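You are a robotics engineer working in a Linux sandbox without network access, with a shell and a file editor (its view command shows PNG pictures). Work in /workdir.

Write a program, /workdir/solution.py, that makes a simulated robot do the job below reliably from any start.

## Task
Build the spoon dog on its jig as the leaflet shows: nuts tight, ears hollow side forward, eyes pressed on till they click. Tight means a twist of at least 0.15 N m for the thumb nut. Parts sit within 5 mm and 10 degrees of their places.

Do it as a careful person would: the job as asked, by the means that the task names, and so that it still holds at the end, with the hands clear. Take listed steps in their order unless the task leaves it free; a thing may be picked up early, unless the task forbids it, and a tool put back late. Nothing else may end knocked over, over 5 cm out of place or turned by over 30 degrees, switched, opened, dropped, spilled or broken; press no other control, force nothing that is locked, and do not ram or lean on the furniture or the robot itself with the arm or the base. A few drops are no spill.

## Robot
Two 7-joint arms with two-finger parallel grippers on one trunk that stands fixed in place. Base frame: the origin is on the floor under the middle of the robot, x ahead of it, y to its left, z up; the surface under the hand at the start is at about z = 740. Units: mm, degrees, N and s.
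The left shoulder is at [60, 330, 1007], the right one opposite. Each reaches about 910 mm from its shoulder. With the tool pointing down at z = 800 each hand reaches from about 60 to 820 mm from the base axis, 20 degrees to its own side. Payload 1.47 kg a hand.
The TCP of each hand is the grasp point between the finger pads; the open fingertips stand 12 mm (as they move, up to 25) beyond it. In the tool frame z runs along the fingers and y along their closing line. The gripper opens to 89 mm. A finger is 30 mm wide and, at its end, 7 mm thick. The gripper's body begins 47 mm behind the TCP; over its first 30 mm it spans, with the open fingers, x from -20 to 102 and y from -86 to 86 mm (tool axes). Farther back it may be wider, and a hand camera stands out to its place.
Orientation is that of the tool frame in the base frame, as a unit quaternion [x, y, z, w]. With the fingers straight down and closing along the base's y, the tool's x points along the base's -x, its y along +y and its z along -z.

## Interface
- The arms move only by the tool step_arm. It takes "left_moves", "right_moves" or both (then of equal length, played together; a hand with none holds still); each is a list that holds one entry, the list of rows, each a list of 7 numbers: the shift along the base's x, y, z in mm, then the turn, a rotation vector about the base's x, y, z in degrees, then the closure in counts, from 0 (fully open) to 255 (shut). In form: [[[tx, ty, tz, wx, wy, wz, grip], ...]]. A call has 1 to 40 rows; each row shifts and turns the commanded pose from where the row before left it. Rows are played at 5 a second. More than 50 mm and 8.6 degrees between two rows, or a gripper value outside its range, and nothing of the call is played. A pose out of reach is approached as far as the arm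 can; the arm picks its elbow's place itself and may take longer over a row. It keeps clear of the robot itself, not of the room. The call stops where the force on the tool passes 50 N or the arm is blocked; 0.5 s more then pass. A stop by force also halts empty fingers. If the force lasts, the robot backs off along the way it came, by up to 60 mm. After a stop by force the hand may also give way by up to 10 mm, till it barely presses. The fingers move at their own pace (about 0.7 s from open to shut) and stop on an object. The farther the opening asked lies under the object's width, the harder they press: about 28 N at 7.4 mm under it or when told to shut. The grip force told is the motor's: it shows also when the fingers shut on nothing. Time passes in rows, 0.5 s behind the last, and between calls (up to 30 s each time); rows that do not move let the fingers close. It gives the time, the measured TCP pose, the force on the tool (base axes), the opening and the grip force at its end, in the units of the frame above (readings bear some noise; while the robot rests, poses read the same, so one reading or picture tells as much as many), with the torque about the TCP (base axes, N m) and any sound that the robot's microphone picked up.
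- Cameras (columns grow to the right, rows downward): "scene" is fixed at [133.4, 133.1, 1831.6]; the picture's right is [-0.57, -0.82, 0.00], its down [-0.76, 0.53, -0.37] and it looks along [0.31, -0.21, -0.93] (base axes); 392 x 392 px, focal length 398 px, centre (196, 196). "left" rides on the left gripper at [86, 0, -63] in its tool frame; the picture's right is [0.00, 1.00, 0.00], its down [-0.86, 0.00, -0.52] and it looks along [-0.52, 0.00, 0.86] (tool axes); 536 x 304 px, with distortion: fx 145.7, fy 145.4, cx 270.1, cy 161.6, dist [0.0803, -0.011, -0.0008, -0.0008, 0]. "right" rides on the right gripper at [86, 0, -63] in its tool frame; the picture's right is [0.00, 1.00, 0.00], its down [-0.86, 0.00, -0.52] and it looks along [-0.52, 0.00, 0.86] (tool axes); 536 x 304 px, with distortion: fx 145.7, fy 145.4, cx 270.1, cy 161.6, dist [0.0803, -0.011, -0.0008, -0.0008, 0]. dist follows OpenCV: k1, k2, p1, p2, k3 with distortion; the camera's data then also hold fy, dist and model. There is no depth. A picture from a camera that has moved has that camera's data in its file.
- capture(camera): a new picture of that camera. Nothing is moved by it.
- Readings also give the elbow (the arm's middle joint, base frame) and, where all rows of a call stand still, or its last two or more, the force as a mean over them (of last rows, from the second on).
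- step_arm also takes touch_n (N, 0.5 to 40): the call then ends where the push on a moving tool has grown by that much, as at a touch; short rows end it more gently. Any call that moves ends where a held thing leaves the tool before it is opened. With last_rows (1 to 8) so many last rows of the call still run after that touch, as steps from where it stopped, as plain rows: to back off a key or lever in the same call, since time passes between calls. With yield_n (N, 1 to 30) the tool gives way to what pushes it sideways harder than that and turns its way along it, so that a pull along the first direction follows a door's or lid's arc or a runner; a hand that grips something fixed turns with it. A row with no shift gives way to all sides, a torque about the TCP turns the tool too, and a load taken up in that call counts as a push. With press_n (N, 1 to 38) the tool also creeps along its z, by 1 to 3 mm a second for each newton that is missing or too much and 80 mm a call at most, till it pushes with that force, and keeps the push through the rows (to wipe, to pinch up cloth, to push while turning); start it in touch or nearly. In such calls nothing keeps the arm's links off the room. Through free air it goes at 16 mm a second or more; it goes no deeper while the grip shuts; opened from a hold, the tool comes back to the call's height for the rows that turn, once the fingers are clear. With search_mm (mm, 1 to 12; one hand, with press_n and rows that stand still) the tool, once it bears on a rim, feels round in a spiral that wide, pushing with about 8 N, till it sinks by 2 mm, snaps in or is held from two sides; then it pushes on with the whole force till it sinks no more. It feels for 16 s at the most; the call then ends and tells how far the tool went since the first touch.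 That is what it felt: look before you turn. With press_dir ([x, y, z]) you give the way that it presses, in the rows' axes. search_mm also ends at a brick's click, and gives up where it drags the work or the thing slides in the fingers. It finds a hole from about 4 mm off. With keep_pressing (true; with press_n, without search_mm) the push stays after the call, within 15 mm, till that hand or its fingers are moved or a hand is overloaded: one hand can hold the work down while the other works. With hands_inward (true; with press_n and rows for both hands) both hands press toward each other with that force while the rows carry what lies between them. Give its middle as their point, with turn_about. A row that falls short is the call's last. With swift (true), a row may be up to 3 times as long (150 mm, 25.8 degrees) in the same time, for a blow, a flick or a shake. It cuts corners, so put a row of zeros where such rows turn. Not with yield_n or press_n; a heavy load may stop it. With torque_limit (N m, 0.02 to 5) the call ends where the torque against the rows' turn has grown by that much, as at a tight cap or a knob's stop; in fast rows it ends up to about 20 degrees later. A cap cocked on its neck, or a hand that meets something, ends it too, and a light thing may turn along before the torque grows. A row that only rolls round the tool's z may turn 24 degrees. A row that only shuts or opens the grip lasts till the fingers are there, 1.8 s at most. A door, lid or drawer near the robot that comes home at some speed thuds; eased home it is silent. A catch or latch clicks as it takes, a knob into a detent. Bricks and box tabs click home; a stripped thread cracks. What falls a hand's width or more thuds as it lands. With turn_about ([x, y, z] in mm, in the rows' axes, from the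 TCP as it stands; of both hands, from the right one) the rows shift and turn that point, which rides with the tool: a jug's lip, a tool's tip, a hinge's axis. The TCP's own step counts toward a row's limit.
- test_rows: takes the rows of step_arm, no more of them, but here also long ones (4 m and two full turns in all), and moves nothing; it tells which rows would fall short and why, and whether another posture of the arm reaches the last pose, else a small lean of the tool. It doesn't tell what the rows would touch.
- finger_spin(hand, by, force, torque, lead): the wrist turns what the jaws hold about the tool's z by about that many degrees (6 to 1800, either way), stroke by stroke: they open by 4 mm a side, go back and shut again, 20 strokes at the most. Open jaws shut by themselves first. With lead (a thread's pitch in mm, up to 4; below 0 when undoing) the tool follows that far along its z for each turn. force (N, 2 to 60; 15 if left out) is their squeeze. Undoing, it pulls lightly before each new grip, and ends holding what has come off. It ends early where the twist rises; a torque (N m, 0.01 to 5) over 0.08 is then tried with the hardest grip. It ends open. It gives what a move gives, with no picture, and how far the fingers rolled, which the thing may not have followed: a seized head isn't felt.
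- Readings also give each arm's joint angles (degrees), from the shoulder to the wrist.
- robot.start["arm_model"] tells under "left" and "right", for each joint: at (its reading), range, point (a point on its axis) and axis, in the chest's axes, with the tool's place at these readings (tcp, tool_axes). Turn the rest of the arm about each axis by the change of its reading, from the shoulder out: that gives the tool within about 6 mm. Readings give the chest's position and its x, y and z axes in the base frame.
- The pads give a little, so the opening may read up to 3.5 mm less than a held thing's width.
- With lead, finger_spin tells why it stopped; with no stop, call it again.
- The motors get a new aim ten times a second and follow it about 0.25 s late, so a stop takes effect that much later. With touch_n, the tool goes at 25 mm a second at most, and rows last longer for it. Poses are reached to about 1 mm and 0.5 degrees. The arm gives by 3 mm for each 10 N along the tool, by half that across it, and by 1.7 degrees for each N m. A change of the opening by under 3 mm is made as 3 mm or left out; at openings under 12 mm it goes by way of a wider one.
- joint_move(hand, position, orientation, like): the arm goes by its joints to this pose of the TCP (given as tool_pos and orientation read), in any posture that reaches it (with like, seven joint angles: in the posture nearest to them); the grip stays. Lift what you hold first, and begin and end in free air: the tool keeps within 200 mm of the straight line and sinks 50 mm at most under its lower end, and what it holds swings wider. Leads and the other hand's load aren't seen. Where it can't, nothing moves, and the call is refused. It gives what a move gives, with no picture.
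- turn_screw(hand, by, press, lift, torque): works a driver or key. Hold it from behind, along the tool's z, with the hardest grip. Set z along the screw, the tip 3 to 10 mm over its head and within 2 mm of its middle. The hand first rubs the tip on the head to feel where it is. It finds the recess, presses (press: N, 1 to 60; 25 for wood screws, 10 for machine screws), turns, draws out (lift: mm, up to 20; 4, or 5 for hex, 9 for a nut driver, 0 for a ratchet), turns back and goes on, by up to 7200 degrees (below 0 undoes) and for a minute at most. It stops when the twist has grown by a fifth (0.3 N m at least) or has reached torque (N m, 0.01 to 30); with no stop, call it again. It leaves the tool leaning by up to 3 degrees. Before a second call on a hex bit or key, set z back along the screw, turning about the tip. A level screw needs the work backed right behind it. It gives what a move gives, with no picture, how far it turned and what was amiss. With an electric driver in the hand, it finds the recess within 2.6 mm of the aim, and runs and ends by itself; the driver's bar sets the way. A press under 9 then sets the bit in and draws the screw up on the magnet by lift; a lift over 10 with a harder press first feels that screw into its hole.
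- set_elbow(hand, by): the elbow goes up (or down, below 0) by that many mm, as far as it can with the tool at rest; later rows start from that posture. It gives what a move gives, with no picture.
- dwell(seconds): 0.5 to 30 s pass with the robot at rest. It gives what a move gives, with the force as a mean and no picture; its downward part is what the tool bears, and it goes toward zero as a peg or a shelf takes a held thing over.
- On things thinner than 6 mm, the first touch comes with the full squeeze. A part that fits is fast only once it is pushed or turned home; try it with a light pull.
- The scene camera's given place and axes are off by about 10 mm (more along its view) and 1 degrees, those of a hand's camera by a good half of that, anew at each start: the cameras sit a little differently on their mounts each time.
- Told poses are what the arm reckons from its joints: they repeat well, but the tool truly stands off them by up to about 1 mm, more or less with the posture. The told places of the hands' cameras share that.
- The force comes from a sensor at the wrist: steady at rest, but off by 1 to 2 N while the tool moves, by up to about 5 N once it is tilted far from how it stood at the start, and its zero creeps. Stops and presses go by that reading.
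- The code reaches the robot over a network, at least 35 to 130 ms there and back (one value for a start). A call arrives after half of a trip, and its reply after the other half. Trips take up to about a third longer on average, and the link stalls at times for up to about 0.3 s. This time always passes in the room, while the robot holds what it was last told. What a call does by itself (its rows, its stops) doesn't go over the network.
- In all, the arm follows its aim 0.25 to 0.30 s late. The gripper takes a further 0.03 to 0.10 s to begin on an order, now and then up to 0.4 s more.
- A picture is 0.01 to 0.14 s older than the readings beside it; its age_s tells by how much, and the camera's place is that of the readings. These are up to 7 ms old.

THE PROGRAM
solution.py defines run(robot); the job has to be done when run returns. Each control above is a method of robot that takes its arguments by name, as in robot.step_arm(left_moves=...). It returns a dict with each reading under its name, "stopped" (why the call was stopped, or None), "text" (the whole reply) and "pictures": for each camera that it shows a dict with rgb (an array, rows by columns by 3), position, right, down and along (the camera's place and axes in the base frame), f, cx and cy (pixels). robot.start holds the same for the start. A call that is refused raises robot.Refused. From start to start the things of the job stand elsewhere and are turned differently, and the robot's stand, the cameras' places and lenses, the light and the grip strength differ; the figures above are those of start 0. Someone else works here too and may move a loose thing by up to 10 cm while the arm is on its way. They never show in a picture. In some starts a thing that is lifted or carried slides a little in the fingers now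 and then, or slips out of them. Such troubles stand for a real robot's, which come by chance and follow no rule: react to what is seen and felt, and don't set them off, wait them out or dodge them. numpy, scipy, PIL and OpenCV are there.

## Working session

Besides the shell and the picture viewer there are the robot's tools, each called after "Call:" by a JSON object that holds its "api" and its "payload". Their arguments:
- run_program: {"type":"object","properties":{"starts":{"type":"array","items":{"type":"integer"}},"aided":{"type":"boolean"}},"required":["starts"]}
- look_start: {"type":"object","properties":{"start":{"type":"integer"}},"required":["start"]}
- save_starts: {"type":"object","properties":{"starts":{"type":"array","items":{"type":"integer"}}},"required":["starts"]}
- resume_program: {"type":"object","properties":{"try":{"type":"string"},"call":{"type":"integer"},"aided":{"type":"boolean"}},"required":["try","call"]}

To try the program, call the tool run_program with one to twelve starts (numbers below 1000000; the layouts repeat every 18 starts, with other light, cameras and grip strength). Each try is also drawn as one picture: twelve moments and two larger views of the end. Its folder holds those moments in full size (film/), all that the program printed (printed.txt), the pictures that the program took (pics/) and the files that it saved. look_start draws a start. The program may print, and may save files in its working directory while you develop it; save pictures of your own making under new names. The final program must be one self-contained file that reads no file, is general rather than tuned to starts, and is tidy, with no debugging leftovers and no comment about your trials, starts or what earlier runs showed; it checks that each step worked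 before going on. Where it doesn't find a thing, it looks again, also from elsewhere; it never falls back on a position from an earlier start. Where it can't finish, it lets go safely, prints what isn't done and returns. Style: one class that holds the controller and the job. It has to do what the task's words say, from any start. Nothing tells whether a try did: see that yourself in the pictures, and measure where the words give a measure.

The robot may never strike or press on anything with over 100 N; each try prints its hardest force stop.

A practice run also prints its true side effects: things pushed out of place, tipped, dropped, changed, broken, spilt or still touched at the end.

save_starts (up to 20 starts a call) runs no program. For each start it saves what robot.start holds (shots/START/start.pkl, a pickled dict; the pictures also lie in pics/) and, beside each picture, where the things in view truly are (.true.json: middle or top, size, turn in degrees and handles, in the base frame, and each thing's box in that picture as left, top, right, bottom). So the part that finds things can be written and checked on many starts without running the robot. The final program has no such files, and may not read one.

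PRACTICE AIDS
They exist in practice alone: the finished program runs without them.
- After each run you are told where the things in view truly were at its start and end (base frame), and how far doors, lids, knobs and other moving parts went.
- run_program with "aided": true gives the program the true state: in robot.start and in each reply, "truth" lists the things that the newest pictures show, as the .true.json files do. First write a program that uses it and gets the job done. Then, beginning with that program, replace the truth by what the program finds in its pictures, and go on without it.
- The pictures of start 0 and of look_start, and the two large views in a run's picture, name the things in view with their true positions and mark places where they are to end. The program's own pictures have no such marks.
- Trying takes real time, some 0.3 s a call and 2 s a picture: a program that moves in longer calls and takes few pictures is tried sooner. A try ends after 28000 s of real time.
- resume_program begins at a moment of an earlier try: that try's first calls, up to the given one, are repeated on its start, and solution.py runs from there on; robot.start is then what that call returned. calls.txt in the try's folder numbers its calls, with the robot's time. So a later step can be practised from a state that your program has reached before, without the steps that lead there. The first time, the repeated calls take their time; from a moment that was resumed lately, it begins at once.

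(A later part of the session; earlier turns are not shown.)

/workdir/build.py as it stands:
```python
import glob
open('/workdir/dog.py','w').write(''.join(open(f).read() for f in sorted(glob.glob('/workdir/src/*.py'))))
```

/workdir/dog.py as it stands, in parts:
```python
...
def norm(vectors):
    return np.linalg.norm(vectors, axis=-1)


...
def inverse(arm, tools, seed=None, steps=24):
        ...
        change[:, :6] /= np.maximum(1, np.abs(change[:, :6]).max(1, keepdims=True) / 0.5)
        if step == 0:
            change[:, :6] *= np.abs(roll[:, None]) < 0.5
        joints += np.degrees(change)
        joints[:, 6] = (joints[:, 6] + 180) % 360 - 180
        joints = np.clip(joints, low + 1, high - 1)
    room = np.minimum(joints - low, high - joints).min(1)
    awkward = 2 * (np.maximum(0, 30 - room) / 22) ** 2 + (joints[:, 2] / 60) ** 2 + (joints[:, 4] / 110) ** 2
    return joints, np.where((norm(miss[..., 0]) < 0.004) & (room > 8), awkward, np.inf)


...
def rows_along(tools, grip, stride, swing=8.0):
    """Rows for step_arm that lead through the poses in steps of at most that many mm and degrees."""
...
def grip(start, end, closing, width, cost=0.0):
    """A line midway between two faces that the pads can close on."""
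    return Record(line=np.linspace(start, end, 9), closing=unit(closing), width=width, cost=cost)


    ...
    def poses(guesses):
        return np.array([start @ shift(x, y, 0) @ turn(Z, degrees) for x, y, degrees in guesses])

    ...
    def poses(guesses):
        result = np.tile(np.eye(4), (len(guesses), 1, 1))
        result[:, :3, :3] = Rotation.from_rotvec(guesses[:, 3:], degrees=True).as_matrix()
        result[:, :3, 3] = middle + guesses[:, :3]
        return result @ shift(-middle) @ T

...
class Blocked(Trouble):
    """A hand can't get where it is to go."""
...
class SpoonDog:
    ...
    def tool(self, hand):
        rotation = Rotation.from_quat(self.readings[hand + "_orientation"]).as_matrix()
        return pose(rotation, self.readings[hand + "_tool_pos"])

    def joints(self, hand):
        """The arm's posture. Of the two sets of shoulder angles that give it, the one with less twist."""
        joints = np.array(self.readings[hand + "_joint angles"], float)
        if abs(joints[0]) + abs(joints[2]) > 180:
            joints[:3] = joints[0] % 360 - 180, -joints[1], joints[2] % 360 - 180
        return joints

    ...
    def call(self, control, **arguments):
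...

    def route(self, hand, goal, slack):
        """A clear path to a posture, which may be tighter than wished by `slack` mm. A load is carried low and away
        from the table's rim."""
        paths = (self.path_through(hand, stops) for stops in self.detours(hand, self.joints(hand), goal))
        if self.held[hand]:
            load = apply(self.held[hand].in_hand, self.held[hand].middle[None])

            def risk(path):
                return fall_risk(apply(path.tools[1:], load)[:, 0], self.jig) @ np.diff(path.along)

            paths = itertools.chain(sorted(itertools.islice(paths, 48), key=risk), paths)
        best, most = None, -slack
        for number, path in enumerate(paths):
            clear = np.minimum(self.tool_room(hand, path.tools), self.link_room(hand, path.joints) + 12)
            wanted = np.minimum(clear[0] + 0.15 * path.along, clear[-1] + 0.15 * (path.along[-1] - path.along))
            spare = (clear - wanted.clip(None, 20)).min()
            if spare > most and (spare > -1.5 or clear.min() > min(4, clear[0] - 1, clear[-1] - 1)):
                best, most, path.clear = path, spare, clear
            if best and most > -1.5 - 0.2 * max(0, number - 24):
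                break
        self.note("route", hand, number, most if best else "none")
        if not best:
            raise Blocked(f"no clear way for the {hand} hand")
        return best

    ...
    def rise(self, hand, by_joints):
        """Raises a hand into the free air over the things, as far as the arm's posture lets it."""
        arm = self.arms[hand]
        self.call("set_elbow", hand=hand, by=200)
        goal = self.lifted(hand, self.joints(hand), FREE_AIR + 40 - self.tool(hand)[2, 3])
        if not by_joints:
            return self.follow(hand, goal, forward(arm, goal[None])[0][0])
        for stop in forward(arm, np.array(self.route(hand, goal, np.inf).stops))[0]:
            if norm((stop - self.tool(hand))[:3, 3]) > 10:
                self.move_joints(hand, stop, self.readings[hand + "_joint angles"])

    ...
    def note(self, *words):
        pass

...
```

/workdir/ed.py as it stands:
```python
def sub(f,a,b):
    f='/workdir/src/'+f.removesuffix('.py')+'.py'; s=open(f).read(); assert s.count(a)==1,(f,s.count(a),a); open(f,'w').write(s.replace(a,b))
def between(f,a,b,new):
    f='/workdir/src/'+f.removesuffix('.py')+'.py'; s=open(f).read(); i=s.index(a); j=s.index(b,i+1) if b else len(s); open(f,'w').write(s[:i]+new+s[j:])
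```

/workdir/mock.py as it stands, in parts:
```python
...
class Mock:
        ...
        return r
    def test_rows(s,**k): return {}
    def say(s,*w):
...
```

Call:
{"api": "run_program", "payload": {"starts": [10], "aided": true}}

```text
start 10: the program ran to its end; ended at 13 s after 8 calls; force stops 0; side effects: none; picture: runs/045_start10/film.png
truly, at the start (base frame, mm): spoon spine middle [566.0, 208.0, 760.0], turned 20.0 degrees; spoon tongue middle [617.0, 530.0, 768.0], turned -95.0 degrees; spoon skull middle [521.0, 525.0, 779.0], turned -95.0 degrees; right hind leg middle [647.0, 37.0, 791.0], turned -2.0 degrees; left hind leg middle [895.0, -106.0, 795.0], turned 147.0 degrees; right front leg middle [767.0, -29.0, 791.0], turned -94.0 degrees; left front leg middle [722.0, -154.0, 795.0], turned -153.0 degrees; spoon ear middle [550.0, 25.0, 780.0], turned -90.0 degrees; spoon ear middle [550.0, -25.0, 780.0], turned -90.0 degrees; spoon tail middle [550.0, -86.0, 793.0], turned -90.0 degrees; spacer ring middle [550.0, -130.0, 759.0], turned -90.0 degrees; spacer ring middle [550.0, -175.0, 759.0], turned -90.0 degrees; thumb nut middle [447.0, -131.0, 749.0], turned 95.0 degrees; thumb nut middle [512.0, 21.0, 759.0], turned 5.0 degrees; thumb nut middle [449.0, 104.0, 749.0], turned 46.0 degrees; bead eye middle [426.0, -204.0, 746.0], turned -139.0 degrees
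truly, at the end (base frame, mm): spoon spine middle [566.0, 208.0, 760.0], turned 20.0 degrees; spoon tongue middle [617.0, 530.0, 768.0], turned -95.0 degrees; spoon skull middle [521.0, 525.0, 779.0], turned -95.0 degrees; right hind leg middle [647.0, 37.0, 791.0], turned -2.0 degrees; left hind leg middle [895.0, -106.0, 795.0], turned 147.0 degrees; right front leg middle [767.0, -29.0, 791.0], turned -94.0 degrees; left front leg middle [722.0, -154.0, 795.0], turned -153.0 degrees; spoon ear middle [550.0, 25.0, 780.0], turned -90.0 degrees; spoon ear middle [550.0, -25.0, 780.0], turned -90.0 degrees; spoon tail middle [550.0, -86.0, 793.0], turned -90.0 degrees; spacer ring middle [550.0, -130.0, 759.0], turned -90.0 degrees; spacer ring middle [550.0, -175.0, 759.0], turned -90.0 degrees; thumb nut middle [447.0, -131.0, 749.0], turned 95.0 degrees; thumb nut middle [512.0, 21.0, 759.0], turned 5.0 degrees; thumb nut middle [449.0, 104.0, 749.0], turned 46.0 degrees; bead eye middle [426.0, -204.0, 746.0], turned -139.0 degrees
aches the last pose from here)', 'truth': [{'name': 'spoon spine', 'centre': [566.0, 208.0, 760.0], 'size': [259.0, 41.0, 77.0], 'yaw': 20.0, 'tilt': 102, 'foot_top_z': [727.0, 792.0]}, {'name': 'spoon tongue', 'centre': [617.0, 530.0, 768.0], 'size': [121.0, 22.0, 10.0], 'yaw': -95.0, 'tilt': 0, 'foot_top_z': [763.0, 773.0]}, {'name': 'spoon skull', 'centre': [521.0, 525.0, 779.0], 'size': [88.0, 43.0, 21.0], 'yaw': -95.0, 'tilt': 0, 'foot_top_z': [768.0, 789.0]}, {'name': 'right hind leg', 'centre': [647.0, 37.0, 791.0], 'size': [85.0, 59.0, 102.0], 'yaw': -2.0, 'tilt': 0, 'foot_top_z': [740.0, 842.0]}, {'name': 'left hind leg', 'centre': [895.0, -106.0, 795.0], 'size': [85.0, 59.0, 110.0], 'yaw': 147.0, 'tilt': 0, 'foot_top_z': [740.0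, 850.0]}, {'name': 'right front leg', 'centre': [767.0, -29.0, 791.0], 'size': [78.0, 59.0, 102.0], 'yaw': -94.0, 'tilt': 0, 'foot_top_z': [740.0, 842.0]}, {'name': 'left front leg', 'centre': [722.0, -154.0, 795.0], 'size': [78.0, 59.0, 110.0], 'yaw': -153.0, 'tilt': 0, 'foot_top_z': [740.0, 850.0]}, {'name': 'spoon ear', 'centre': [550.0, 25.0, 780.0], 'size': [7.0, 26.0, 57.0], 'yaw': -90.0, 'tilt': 6, 'foot_top_z': [751.0, 809.0]}, {'name': 'spoon ear', 'centre': [550.0, -25.0, 780.0], 'size': [7.0, 26.0, 57.0], 'yaw': -90.0, 'tilt': 6, 'foot_top_z': [751.0, 809.0]}, {'name': 'spoon tail', 'centre': [550.0, -86.0, 793.0], 'size': [26.0, 14.0, 84.0], 'yaw': -90.0, 'tilt': 6, 'foot_top_z': [749.0, 836.0]}, {'name': 'spacer ring', 'centre': [550.0, -130.0, 759.0], 'size': [18.0, 18.0, 6.0], 'yaw': -90.0, 'tilt': 0, 'foot_top_z': [756.0, 762.0]}, {'name': 'spacer ring', 'centre': [550.0, -175.0, 759.0], 'size': [18.0, 18.0, 6.0], 'yaw': -90.0, 'tilt': 0, 'foot_top_z': [756.0, 762.0]}, {'name': 'thumb nut', 'centre': [447.0, -131.0, 749.0], 'size': [23.0, 23.0, 18.0], 'yaw': 95.0, 'tilt': 0, 'foot_top_z': [740.0, 758.0]}, {'name': 'thumb nut', 'centre': [512.0, 21.0, 759.0], 'size': [23.0, 23.0, 18.0], 'yaw': 5.0, 'tilt': 0, 'foot_top_z': [750.0, 768.0]}, {'name': 'thumb nut', 'centre': [449.0, 104.0, 749.0], 'size': [23.0, 23.0, 18.0], 'yaw': 46.0, 'tilt': 0, 'foot_top_z': [740.0, 758.0]}, {'name': 'bead eye', 'centre': [426.0, -204.0, 746.0], 'size': [12.0, 12.0, 13.0], 'yaw': -139.0, 'tilt': 0, 'foot_top_z': [740.0, 753.0]}], 'pictures': {}} 'left hand would fall short: row 6, 7, 8, 9, 10 (row 6: the arm is stretched; short by 30.0 mm and 0.0 degrees; no clear posture reaches the last pose from here)'
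1.4000000000000004
```

```bash
cd /workdir && sed "s/'truth': \[.*'pictures'/'pictures'/" runs/045_start10/printed.txt | cut -c1-900
```

```text
0.1 {'stopped': None, 'left hand would fall short': "row 2, 3, 4, 5, 6 (row 2: the arm would meet the robot's body; short by 22.0 mm and 0.0 degrees; another posture of the arm reaches the last pose)", 'pictures': {}} "left hand would fall short: row 2, 3, 4, 5, 6 (row 2: the arm would meet the robot's body; short by 22.0 mm and 0.0 degrees; another posture of the arm reaches the last pose)"
0.1 {'stopped': None, 'every row is in reach': '', 'pictures': {}} 'every row is in reach'
0.1 {'stopped': None, 'every row is in reach': '', 'pictures': {}} 'every row is in reach'
0.3 {'stopped': None, 'left hand would fall short': 'row 6, 7, 8, 9, 10 (row 6: the arm is stretched; short by 30.0 mm and 0.0 degrees; no clear posture reaches the last pose from here)', 'pictures': {}} 'left hand would fall short: row 6, 7, 8, 9, 10 (row 6: the arm is stretched; short by 30.0 mm and 0.0 degrees; no clear posture reaches the last pose from here)'
1.4000000000000004
```

```bash
cd /workdir && cat > tmp/e21.py <<'E'
from ed import *
sub('c_hand','''    return joints, np.where((norm(miss''','''    awkward += (np.maximum(0, joints[:, [3, 5]] - [158, 150]) ** 2).sum(1) / 36
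    return joints, np.where((norm(miss''')
sub('h_robot','''    def route(self, hand, goal, slack):
        """A clear path to a posture, which may be tighter than wished by `slack` mm. A load is carried low and away
        from the table's rim."""
''','''    def can_follow(self, hand, tools):
        """Whether the arm, in the postures that it would pick itself, can take the tool through the poses."""
        ways = (rows_along([self.tool(hand), *tools], self.grip[hand], 20 * 1.3 ** n, 8 * 1.3 ** n) for n in range(16))
        try:
            answer = self.call("test_rows", **{hand + "_moves": [next(rows for rows in ways if len(rows) <= 40)]})
        except Trouble:
            return False
        if "fall short" in answer["text"]:  # note
            self.note("untestable", answer["text"][:230])  # note
        if "no clear posture" in answer["text"]:
            raise Blocked(f"out of the {hand} hand's reach")
        return "fall short" not in answer["text"]

    def route(self, hand, goal, slack, by_rows=True):
        """A clear path to a posture, which may be tighter than wished by `slack` mm. A load is carried low and away
        from the table's rim."""
''')
sub('h_robot','''                best, most, path.clear = path, spare, clear
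''','''                if not by_rows or self.can_follow(hand, path.tools):
                    best, most, path.clear = path, spare, clear
''')
sub('h_robot','self.route(hand, goal, np.inf).stops','self.route(hand, goal, np.inf, False).stops')
sub('h_robot','"untestable"','"would fall short"')
E
./py tmp/e21.py; sed -i 's/def test_rows(s,\*\*k): return {}/def test_rows(s,**k): return {"text":""}/' mock.py; python3 build.py; grep -n "=====" runs/044_start75/log.txt | tail -2;  W=170 X="agree\|board\|watch\|elbow\|route" ./lg 044_start75 810 75
```

```text
370:[730 t1816 c147 p205] ===== left ear
392:[767 t1888 c152 p215] ===== right ear
[810 p225] inspect right ear 0.28 114 [-0.3 -2.8 2.4] [0.0 2.6 -3.8]
[816 p228] inspect right ear 0.28 284 [0.1 -0.0 6.2] [-1.3 -1.6 -0.8]
[824 p232] found ((ear 0.80 [717 162 743]))
[830 p235] closely ear 0.80 0.81 [717 161 743] up [-1.0 -0.0 0.1] moved 0.55
[830 p235]    truth [-0.1 0.2 0.4] tilt 82.15 81
[830 p235] TROUBLE the right ear has come off
[830 p235] nudge ear left 8.99 [-0.0 -54.0 0.0] z [-0.0 -0.4 -0.9] x [0.2 -0.9 0.4]
[837 p238] locate ear 0.83 was 0.81 [0.5 0.1 0.4 -0.3 -0.2 1.9]
[841 p238]   at start False [-0.1 1.1 -1.2]
[842 p238]   pushed [-0.1 -60.7 0.3] [1.3 -0.4 0.2]
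[845 p238] TROUBLE the ear had to be pushed from where it lay
[853 p242] found ((ear 0.82 [726 142 748]))
[862 p245] closely ear 0.82 0.81 [726 143 743] up [-1.0 -0.0 0.1] moved 12.44
[862 p245]    truth [0.5 -0.0 0.4] tilt 81.98 81
[862 p245] way ear left pass 12.99 width 6.20 tip [-12.9 -0.3 -3.3] z [1.0 0.0 -0.1] leans (0)
[869 p248] locate ear 0.86 was 0.81 [-0.3 -0.1 -0.0 0.1 -0.0 1.5]
[871 p248] at grasp ear [0.1 -0.0 4.4]
[872 p248] closed 0.00 for 6.20 (1.40 0.10 0.00)
[874 p248] TROUBLE the fingers didn't close on the ear
[874 p248] tight left -2.58 [0.0 58.3] 285.38
[883 p252] found ((ear 0.79 [726 142 748]))
[889 p255] closely ear 0.79 0.80 [726 143 743] up [-1.0 -0.0 0.1] moved 12.38
[889 p255]    truth [0.4 -0.2 0.3] tilt 82.16 81
[889 p255] way ear left pass 14.47 width 6.20 tip [-12.9 -0.2 -3.3] z [1.0 0.0 -0.1] leans (0)
[895 p258] locate ear 0.84 was 0.80 [-0.3 -0.2 -0.0 -0.2 -0.1 1.0]
[897 p258] at grasp ear [0.4 0.2 2.9]
[898 p258] closed 0.00 for 6.20 (1.30 0.20 0.30)
[900 p258] TROUBLE the fingers didn't close on the ear
[900 p258] tight left 0.16 [0.0 69.0] 619.24
[909 p262] found ((ear 0.81 [726 143 743]))
[917 p265] closely ear 0.81 0.76 [726 143 743] up [-1.0 -0.0 0.1] moved 0.38
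[917 p265]    truth [0.5 -0.3 0.3] tilt 82.22 81
[917 p265] way ear left pass 15.97 width 6.20 tip [-12.9 -0.2 -3.4] z [1.0 0.0 -0.1] leans (0)
[923 p268] locate ear 0.84 was 0.76 [-0.3 0.1 0.1 -0.0 -0.4 1.2]
[925 p268] at grasp ear [0.4 0.3 3.2]
[926 p268] closed 0.00 for 6.20 (1.80 0.40 -0.10)
[928 p268] TROUBLE the fingers didn't close on the ear
[928 p268] tight left -2.89 [0.0 34.9] 310.91
[937 p272] found ((ear 0.80 [726 142 747]))
[943 p275] closely ear 0.80 0.79 [726 143 743] up [-1.0 -0.0 0.1] moved 12.21
[943 p275]    truth [0.5 -0.3 0.5] tilt 81.92 81
[943 p275] way ear left pass 17.50 width 6.20 tip [-12.9 -0.3 -3.3] z [1.0 0.0 -0.1] leans (0)
[949 p278] locate ear 0.85 was 0.79 [-0.6 -0.0 0.2 0.1 0.0 1.3]
[951 p278] at grasp ear [-0.2 0.0 4.5]
[952 p278] closed 0.00 for 6.20 (1.90 -0.30 0.10)
[954 p278] TROUBLE the fingers didn't close on the ear
[954 p278] tight left -1.21 [0.0 58.3] 285.99
[963 p282] found ((ear 0.76 [726 142 748]))
[969 p285] closely ear 0.76 0.80 [726 143 743] up [-1.0 -0.0 0.1] moved 12.49
[969 p285]    truth [0.4 -0.2 0.5] tilt 81.91 81
[969 p285] way ear left set down 29.54 width 6.20 tip [-12.9 -0.2 -3.3] z [1.0 0.0 -0.1] leans (0 5)
[975 p288] locate ear 0.85 was 0.80 [-0.6 -0.1 0.1 0.0 -0.3 0.6]
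[977 p288] at grasp ear [0.1 0.3 5.4]
[978 p288] closed 0.00 for 6.20 (1.70 -0.10 -0.30)
[980 p288] TROUBLE the fingers didn't close on the ear
[980 p288] tight left -2.76 [0.0 72.1] 581.88
[989 p292] found ((ear 0.81 [727 143 743]))
[989 p292] unwind left [563 247 835] [-3.7 29.7 3.1 151 -20.4 -59.9 -1.5]
[991 p292]   raised False [517 254 1070] [-11.7 -19.2 -2.5 143 -92.6 -29.0 -8.5]
[992 p292]   unwound [517 254 1070] [35.3 -34.0 -27.8 159 0.4 -6.9 -99.6]
[998 p295] closely ear 0.81 0.80 [727 143 744] up [-1.0 -0.0 0.1] moved 0.51
[998 p295]    truth [0.7 -0.1 0.6] tilt 81.70 81
[998 p295] way ear left set down 31.05 width 6.20 tip [-12.8 -0.4 -3.2] z [1.0 0.0 -0.1] leans (0 6)
[1004 p298] locate ear 0.84 was 0.80 [-0.3 -0.1 -0.2 0.1 0.0 1.8]
[1006 p298] at grasp ear [-0.0 0.1 5.4]
[1007 p298] closed 0.00 for 6.20 (1.70 -0.40 0.40)
[1009 p298] TROUBLE the fingers didn't close on the ear
[1009 p298] tight left -2.48 [0.0 71.8] 1076.89
[1019 p302] found ((ear 0.50 [725 141 749]))
[1025 p305] closely ear 0.50 0.79 [727 143 744] up [-1.0 -0.1 0.1] moved 12.83
[1025 p305]    truth [0.7 -0.2 0.6] tilt 81.80 81
[1025 p305] way ear left set down 32.55 width 6.20 tip [-12.8 -0.6 -3.3] z [1.0 0.1 -0.1] leans (0 7)
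[1032 p308] locate ear 0.77 was 0.79 [0.2 0.3 -0.0 -0.1 0.3 2.5]
[1034 p308] at grasp ear [0.2 -0.6 5.2]
[1035 p308] closed 0.00 for 6.20 (1.60 0.20 0.10)
```

```bash
cd /workdir && W=170 X="agree\|board\|watch\|elbow\|route" ./lg 044_start75 767 16; sed -n 1,110p src/g_grasp.py; sed -n 128,177p src/g_grasp.py; grep -n "EAR\b" src/d_models.py
```

```text
[767 p215] inspect left ear 0.65 142 [-0.5 -2.7 -0.9] [-0.1 4.4 0.8]
[767 p215] ===== right ear
[767 p215] way ear left mount 0.77 width 7.00 tip [1.9 8.8 32.1] z [0.0 0.3 -1.0] leans (15 15)
[773 p218] locate ear 0.63 was 0.60 [1.1 2.0 0.6 3.7 0.8 -0.1]
[775 p218] at grasp ear [0.4 -0.3 0.9]
[776 p218] closed 6.80 for 7.00 (1.20 -1.60 0.70)
[776 p218] lift 0 9.02 9.02 12.00
[777 p218] --- mount
[783 p221] align skull 0.61 506 [0.2 0.3 -2.3 0.2 1.7 -0.1]
[789 p223] unwind right [565 122 930] [-17.9 48.2 65.1 116 -173 42.2 133]
[791 p223]   raised False [494 55.4 1070] [1.9 -8.4 39.7 128 -174 22.0 160]
[792 p223]   unwound [494 55.0 1070] [-11.8 12.8 62.5 142 17.3 -51.8 -40.7]
[795 p223] in hand ear 0 0 0.67 198 [0.5 -0.4 0.6] [0.5 0.9 -0.4]
[795 p223]    truth [0.9 0.6 -1.2] tilt 1.03 3
[798 p223]   peck [0.0 0.0] [-0.3 0.2 12.6]
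[800 p223]   peck [1.0 -0.3] [0.7 -0.3 13.6]


# ---------------------------------------------------------------- grasps and the leaflet's steps

NUT_TORQUE, PITCH = 0.25, 1.0
MOST_MISSES = 4  # after so many mishaps with one hold, the thing is put down as it is
DOWNWARD = np.array([spin @ turn(Y, lean) @ inv(spin) @ turn(Z, yaw) @ turn(X, 180) for lean in (0, 22, 44)
                     for spin in SPINS[::3 if lean else 24] for yaw in range(0, 360, 20)])


def opening(width):
    """The gap with which the fingers come to a thing and leave it."""
    return round(max(width + 8, 14))


def thinned(points, spacing):
    cells = np.int64(np.floor(points / spacing)) @ [1 << 40, 1 << 20, 1]
    return points[np.unique(cells, return_index=True)[1]]


def around(points, place):
    """The points near a place, the sparser the farther off they are."""
    far = norm(points - place)
    return np.concatenate([points[far < 45], thinned(points[(far >= 45) & (far < 90)], 5.0),
                           thinned(points[(far >= 90) & (far < 420)], 11.0)])


def grasps_at(site, flips):
    """Tool poses that put the pads on a grip site, and how poor a hold each gives."""
    centre, tools, costs = site.line.mean(0), [], []
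    level = X if abs(site.closing[2]) > 0.99 else unit(np.cross(site.closing, Z))
    for closing, degrees in itertools.product((site.closing, -site.closing)[:flips], range(0, 360, 15)):
        way = turn(closing, degrees)[:3, :3] @ level
        axes = np.column_stack([np.cross(closing, way), closing, way])
        x, _, z = ((site.line - centre) @ axes).T
        tips = np.unique(np.round(z.max() * np.array([0.3, 0.7, 1, 1, 1, 1]) + [0, 0, 0.5, 3, 6, 12]))
        for tip, side in itertools.product(tips, (0, -7, 7, -11.5, 11.5, -17, 17)):
            inset = np.minimum(15 - np.abs(x - side), tip - z)
            if (inset > 0.3).mean() > 0.45:
                tools.append(pose(axes, centre) @ shift(side, 0, tip - finger_tip(site.width)))
                costs.append(site.cost + 3 * (inset <= 0.3).mean() + (side / 16) ** 2 + tip / 30
                             + (max(0, 5 - inset[inset > 0.3].mean()) / 2.5) ** 2)
    return np.array(tools), np.array(costs)


def usable(kind, site, tools, cost, low=False):
    """Those of the grasps on a site in which nothing but the pads touches the thing."""
    points = around(kind.points, site.line.mean(0))
    clear = hand_clearance(tools, site.width + 4, points, 2.0)
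    tools, cost = tools[clear > 0.9], (cost + 1.5 * (2 - clear))[clear > 0.9]
    free = np.min([hand_clearance(tools @ shift(0, 0, -back), opening(site.width), points, 2.0)
                   for back in (0, 12, 26)], 0) > 1.5
    return Record(tool=tools[free], cost=cost[free], width=np.full(free.sum(), site.width),
                  centre=np.tile(site.line.mean(0), (free.sum(), 1)), low=np.full(free.sum(), low))


def together(records):
    return Record(**{key: np.concatenate([getattr(each, key) for each in records]) for key in vars(records[0])})


@functools.lru_cache(maxsize=None)
def grasps_of(kind):
    """The grasps of a kind, in its own axes."""
    return together([usable(kind, site, *grasps_at(site, 1 if len(kind.likes) > 1 else 2)) for site in kind.grips])


def over_floor(tool, width, things):
    """The tool pose next to this one with the fingers straight down and their tips just over the floor."""
    outer = opening(width) / 2 + 7
    tips = apply(tool, np.array([(x, y, finger_tip(width)) for x in (-15, 15) for y in (-outer, outer)]))
    height = floor_under(tips, things).max() + 0.45 + max(finger_tip(width), finger_tip(opening(width)))
    return shift(*tips.mean(0)[:2], height) @ turn(Z, heading(tool)) @ turn(X, 180)


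def low_grasps(thing, things):
    """More grasps for a thing where it lies flat: with the fingertips on the floor."""
    for site in thing.grips:
        closing, line = thing.pose[:3, :3] @ site.closing, apply(thing.pose, site.line)
        if len(thing.likes) == 1 and abs(closing[2]) < 0.3 and (line[:, 2] - floor_under(line, things)).mean() < 6:
            start = shift(line.mean(0)) @ turn(Z, np.degrees(np.arctan2(closing[1], closing[0])) + 90) @ turn(X, 180)
            sides = np.repeat([0, -7, 7, -11.5, 11.5], 2)
            tools = [over_floor(start @ turn(Z, 180 * number) @ shift(side, 0, 0), site.width, things)
                     for number, side in enumerate(sides)]
            if (apply(inv(tools[0]), line)[:, 2] < finger_tip(site.width) + 0.2).mean() > 0.6:
                cost = site.cost + 2 + (sides / 16) ** 2
                yield usable(thing.kind, site, inv(thing.pose) @ np.array(tools), cost, True)


def rough_grasps(thing, things):
    """More grasps for a thing where it lies, across any part that the fingers can straddle. It may turn in them."""
    points = apply(thing.pose, thing.points)
    corners = np.array([(x, y, finger_tip(10)) for x in (-15, 15) for y in (-14, 14)])
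    for spot in thinned(points, 8 + thing.radius / 8):
        tools = shift(spot) @ DOWNWARD @ shift(0, 0, 5 - finger_tip(10))
        tips = apply(tools, corners)
        tools[:, 2, 3] += np.maximum(0, 1.2 + floor_under(tips, things) - tips[..., 2]).max(1)
        x, y, z = np.moveaxis(apply(inv(tools), points[norm(points - spot) < 60]), -1, 0)
        between = (np.abs(x) < 16) & (np.abs(y) < 30) & (z < finger_tip(10))
        held = between & (np.abs(x) < 12) & (z < finger_tip(10) - 1.5)
        low, high = np.where(between, y, 30).min(1), np.where(between, y, -30).max(1)
        wedge = high - low - np.where(held, y, -30).max(1) + np.where(held, y, 30).min(1)
        tools[:, :3, 3] += tools[:, :3, 1] * (low + high)[:, None] / 2
        for width in (6, 12, 20, 28):
            fits = (held.sum(1) > 8) & (high - low <= width) & (high - low > width - 8)
            if fits.any():
                site = Record(line=apply(inv(thing.pose), spot[None]), width=width)
                cost = 5 + width / 6 + norm(spot - points.mean(0)) / 30 + wedge[fits]
                yield usable(thing.kind, site, inv(thing.pose) @ tools[fits], cost)




def usual_rests(thing):
    """The poses in which a thing is best set down. One with a round foot may lean, as it rights itself."""
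    if thing.kind in (NUT, EYE) and thing.pose[2, 2] < 0.9:
        leans = (15, 30) if thing.kind is EYE else (15,)
        return [np.eye(4)] + [shift(0, 0, lean / 10) @ turn(X, lean) @ spin for lean in leans for spin in SPINS[::3]]
    return thing.rests[:1] if thing.kind in STEADY else thing.rests[1:3]


def along_axis(grasps):
    """Which grasps hold a nut by its knurl so that the wrist's roll turns it."""
    off_axis = norm(grasps.centre[:, :2] - apply(grasps.tool, 22 * Z[None])[:, 0, :2])
    return (grasps.tool[:, 2, 2] < -0.997) & (off_axis < 3) & (grasps.width > 20)


def likeliest_hole(tries, play, reach):
    """Where, within reach, a hole with that much play most likely is, after tries (x, y, height) that came down
    on its rim."""
    if not len(tries):
        return np.zeros(2)
    spots = np.stack(np.meshgrid(*[np.linspace(-reach, reach, 31)] * 2), -1).reshape(-1, 2)
    far = norm(spots[:, None] - tries[:, :2])
    rim = tries[:, 2] - 0.6 * far.clip(None, play + 1.8)
    cost = 0.5 * (norm(spots) / (1.0 + play)) ** 2 + 0.5 * len(tries) * rim.var(1) / 0.5 ** 2
    return spots[(cost - np.log(1.02 - np.exp(-0.5 * (far / play) ** 4)).sum(1)).argmin()]


def make_step(name, kind, support, seat, entry, play, finish="rest"):
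    """A part's seat on its support, how far it goes from where the two first overlap, and by how much it may
    miss the way in. Within `inside` of its seat it has surely found that way."""
    return Record(name=name, kind=kind, support=support, seat=shift(seat), entry=entry, play=play, finish=finish,
                  inside=7.5 if finish == "screw" else entry - 3.8, thing=None, fast=False)


def leaflet_steps():
    studs = (("shoulder", SHOULDER), ("hip", HIP))
    steps = [make_step("spine", SPINE, JIG, (0, 0, POST_TOP), 10.0, 0.8)]
    steps += [make_step(kind.name, kind, SPINE, (HIP if hind else SHOULDER, 0, -POST_TOP), 22.5 if left else 30.5, 1.3)
              for (hind, left), kind in LEGS.items()]
    steps += [make_step(f"{name} spacer", SPACER, SPINE, (x, 0, 22.4), 14.6, 1.3) for name, x in studs]
    steps += [make_step(f"{name} nut", NUT, SPINE, (x, 0, 28.4), 8.6, 1.2, "screw") for name, x in studs]
    steps += [make_step("tail", TAIL, SPINE, (122, 0, 5.7), 12.0, 0.8),
              make_step("tongue", TONGUE, SPINE, (NECK, 0, 42), 25.2, 1.3),
              make_step("skull", SKULL, SPINE, (NECK, 0, 48.8), 18.4, 1.3),
              make_step("neck nut", NUT, SPINE, (NECK, 0, 56.9), 10.3, 1.2, "screw")]
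    steps += [make_step(f"{side} eye", EYE, SKULL, pin, 4.0, 0.6, "click") for side, pin in zip(HANDS, EYE_PINS)]
    steps += [make_step(f"{side} ear", EAR, SKULL, mouth - 12 * Z, 12.0, 0.8)
              for side, mouth in zip(HANDS, EAR_SOCKETS)]
    return steps
207:SKULL, EYE, EAR = skull_kind(), eye_kind(), ear_kind()
214:          for kind, x in ((TAIL, -0.5), (EAR, -50.3), (EAR, -100.3))]
```

```bash
cd /workdir && W=170 X="agree\|board\|watch\|elbow\|route" ./lg 044_start75 800 8; grep -n "def ear_kind" -A22 src/d_models.py; cat tmp/v2.py | head -30;  ./cl 044_start75 800 810 left | cut -c1-170; ./cl 044_start75 869 873 left | cut -c1-170
```

```text
[800 p223]   peck [1.0 -0.3] [0.7 -0.3 13.6]
[802 p223]   peck [-1.4 0.6] [-1.3 0.5 3.1]
[802 p223]   in after 3 right ear [-1.3 0.5 3.1]
[803 p223]   down [-1.7 0.3 1.5] True (1.50 -0.80 1.30)
[804 p223]   down [-1.6 0.3 1.4] True (1.50 -0.90 1.10)
[806 p223] heard thud
[810 p225] inspect right ear 0.28 114 [-0.3 -2.8 2.4] [0.0 2.6 -3.8]
[816 p228] inspect right ear 0.28 284 [0.1 -0.0 6.2] [-1.3 -1.6 -0.8]
197:def ear_kind():
198-    mesh = join(moved(shift(-1.6, 0, 36.1) @ turn(Y, 90), bowl(41.8, 25.8, 7.2, wall=0.8)),
199-                box((-1.1, 1.1), (-3.1, 3.1), (0, 17.1)))
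200-    grips = [grip((1.9, 0, 33), (1.9, 0, 43), X, 7.0), grip((-1.2, 0, 29), (-1.2, 0, 37), Y, 26.0, 2.0),
201-             grip((0, 0, 2), (0, 0, 13), X, 2.2, 3.0), grip((0, 0, 1), (0, 0, 12), Y, 6.2, 2.5)]
202-    return make_kind("ear", mesh, 1.6, grips=grips)
203-
204-
205-JIG, LEAFLET, SPOON_BOARD, FITTINGS_BOARD = jig_kind(), leaflet_kind(), spoon_board_kind(), fittings_board_kind()
206-SPINE, SPACER, NUT, TAIL, TONGUE = spine_kind(), spacer_kind(), nut_kind(), tail_kind(), tongue_kind()
207-SKULL, EYE, EAR = skull_kind(), eye_kind(), ear_kind()
208-LEGS = {(hind, left): leg_kind(hind, left) for left in (False, True) for hind in (False, True)}
209-STEADY = (NUT, EYE, SPACER, *LEGS.values())  # the parts that stand upright on a broad base
210-
211-# Where the boards' rests hold their parts, and how these may lean there.
212-RACKS = [(SPOON_BOARD, TONGUE, shift(70, 0, 16), [-0.5]), (SPOON_BOARD, SKULL, shift(65.5, -95, 23), [0])]
213-RACKS += [(FITTINGS_BOARD, kind, shift(x, 30, 2.4), [6, 0, -6])
214-          for kind, x in ((TAIL, -0.5), (EAR, -50.3), (EAR, -100.3))]
215-RACKS += [(FITTINGS_BOARD, SPACER, shift(x, 30, 6.3), [0]) for x in (60, 105)]
# v2.py RUN x,y,z half zoom pics... : crops around a point (or 'held')
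from ck import *
import cv2,sys
run=sys.argv[1]; half=int(sys.argv[3]); z=float(sys.argv[4]); ims=[]
for i in map(int,sys.argv[5:]):
    p=pic(run,i)
    im=np.ascontiguousarray(p.rgb[...,::-1]).copy()
    if sys.argv[2]=='held':
        name=list(p.held.values())[0][0]; T=max([T for n,T in p.world if n==name],key=lambda T:-min(norm((inv(p.told)@T)[:3,3]-h[1][:3,3]) for h in p.held.values())+T[2,3]*0.01)
        at=apply(T,KINDS[name].middle)
    else: at=np.array(sys.argv[2].split(','),float)
    s=project(p,at[None])[0].clip(0,[535,303]); w=half*4//3
    im=cv2.copyMakeBorder(im,half,half,w,w,0)[int(s[1]):int(s[1])+2*half,int(s[0]):int(s[0])+2*w]
    im=cv2.resize(im,None,fx=z,fy=z,interpolation=cv2.INTER_CUBIC)
    im=np.uint8(255*(im/255.)**0.7)
    cv2.putText(im,str(i),(5,20),0,0.7,(0,255,255),2)
    ims.append(im)
while len(ims)%3: ims.append(ims[0]*0)
cv2.imwrite('tmp/v.png',np.vstack([np.hstack(ims[k:k+3]) for k in range(0,len(ims),3)]))
800 step_arm {'touch_n': 3.0} " tool_pos: [639.7, 179.0, 961.1] ft_force: [1.5, -0.5, 1.1] finger_gap: 6.8 stopped in row 7 (left hand): the force on the tool changed by 

801 step_arm {} " tool_pos: [637.7, 180.4, 962.9] ft_force: [1.6, -0.9, 0.4] finger_gap: 6.8
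802 step_arm {'touch_n': 3.0} " tool_pos: [637.7, 179.8, 950.6] ft_force: [0.9, -0.4, 0.5] finger_gap: 6.8
803 step_arm {'touch_n': 3} " tool_pos: [637.3, 179.6, 949.0] ft_force: [1.5, -0.8, 1.3] finger_gap: 6.8 stopped in row 5 (left hand): the force on the tool changed by as

804 step_arm {'touch_n': 4} " tool_pos: [637.4, 179.6, 948.9] ft_force: [1.5, -0.9, 1.1] finger_gap: 6.8 stopped in row 5 (left hand): the force on the tool changed by as

805 step_arm {} " tool_pos: [637.3, 179.6, 948.8] ft_force: [1.2, -0.7, 0.7] finger_gap: 14.8
806 step_arm {} " tool_pos: [629.6, 178.6, 982.2] ft_force: [1.5, -0.6, 0.7] finger_gap: 14.8 heard: thud"

807 step_arm {} " tool_pos: [580.2, 135.1, 994.9] ft_force: [0.9, -0.5, 0.7] finger_gap: 14.8
809 step_arm {} " tool_pos: [581.9, 224.0, 995.7] ft_force: [1.2, -0.9, 0.4] finger_gap: 14.8
870 step_arm {} " tool_pos: [705.9, 116.7, 774.5] ft_force: [1.5, 0.5, 0.4] finger_gap: 14.0
871 step_arm {'touch_n': 3.0} " tool_pos: [705.9, 116.6, 773.5] ft_force: [1.7, 0.3, -0.2] finger_gap: 14.0
872 step_arm {} " tool_pos: [705.9, 116.6, 773.5] ft_force: [1.4, 0.1, 0.0] finger_gap: 0.0
873 step_arm {} " tool_pos: [706.0, 116.9, 772.4] ft_force: [1.1, 0.2, -0.1] finger_gap: 14.0
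```

```bash
cd /workdir; ./rs; ls; wc -l src/*.py
```

```text
__pycache__
bak
build.py
cj
ck.py
cl
dev.py
dog.py
ed.py
final.py
harness.py
kin.py
lg
lib.py
mock.py
pics
py
rs
runs
shots
solution.py
src
start0
stat.py
tmp
    81 src/a_head.py
   103 src/b_mesh.py
   179 src/c_hand.py
   215 src/d_models.py
   297 src/e_fit.py
   458 src/f_find.py
   177 src/g_grasp.py
   601 src/h_robot.py
   278 src/i_plan.py
   623 src/j_job.py
  3012 total
```

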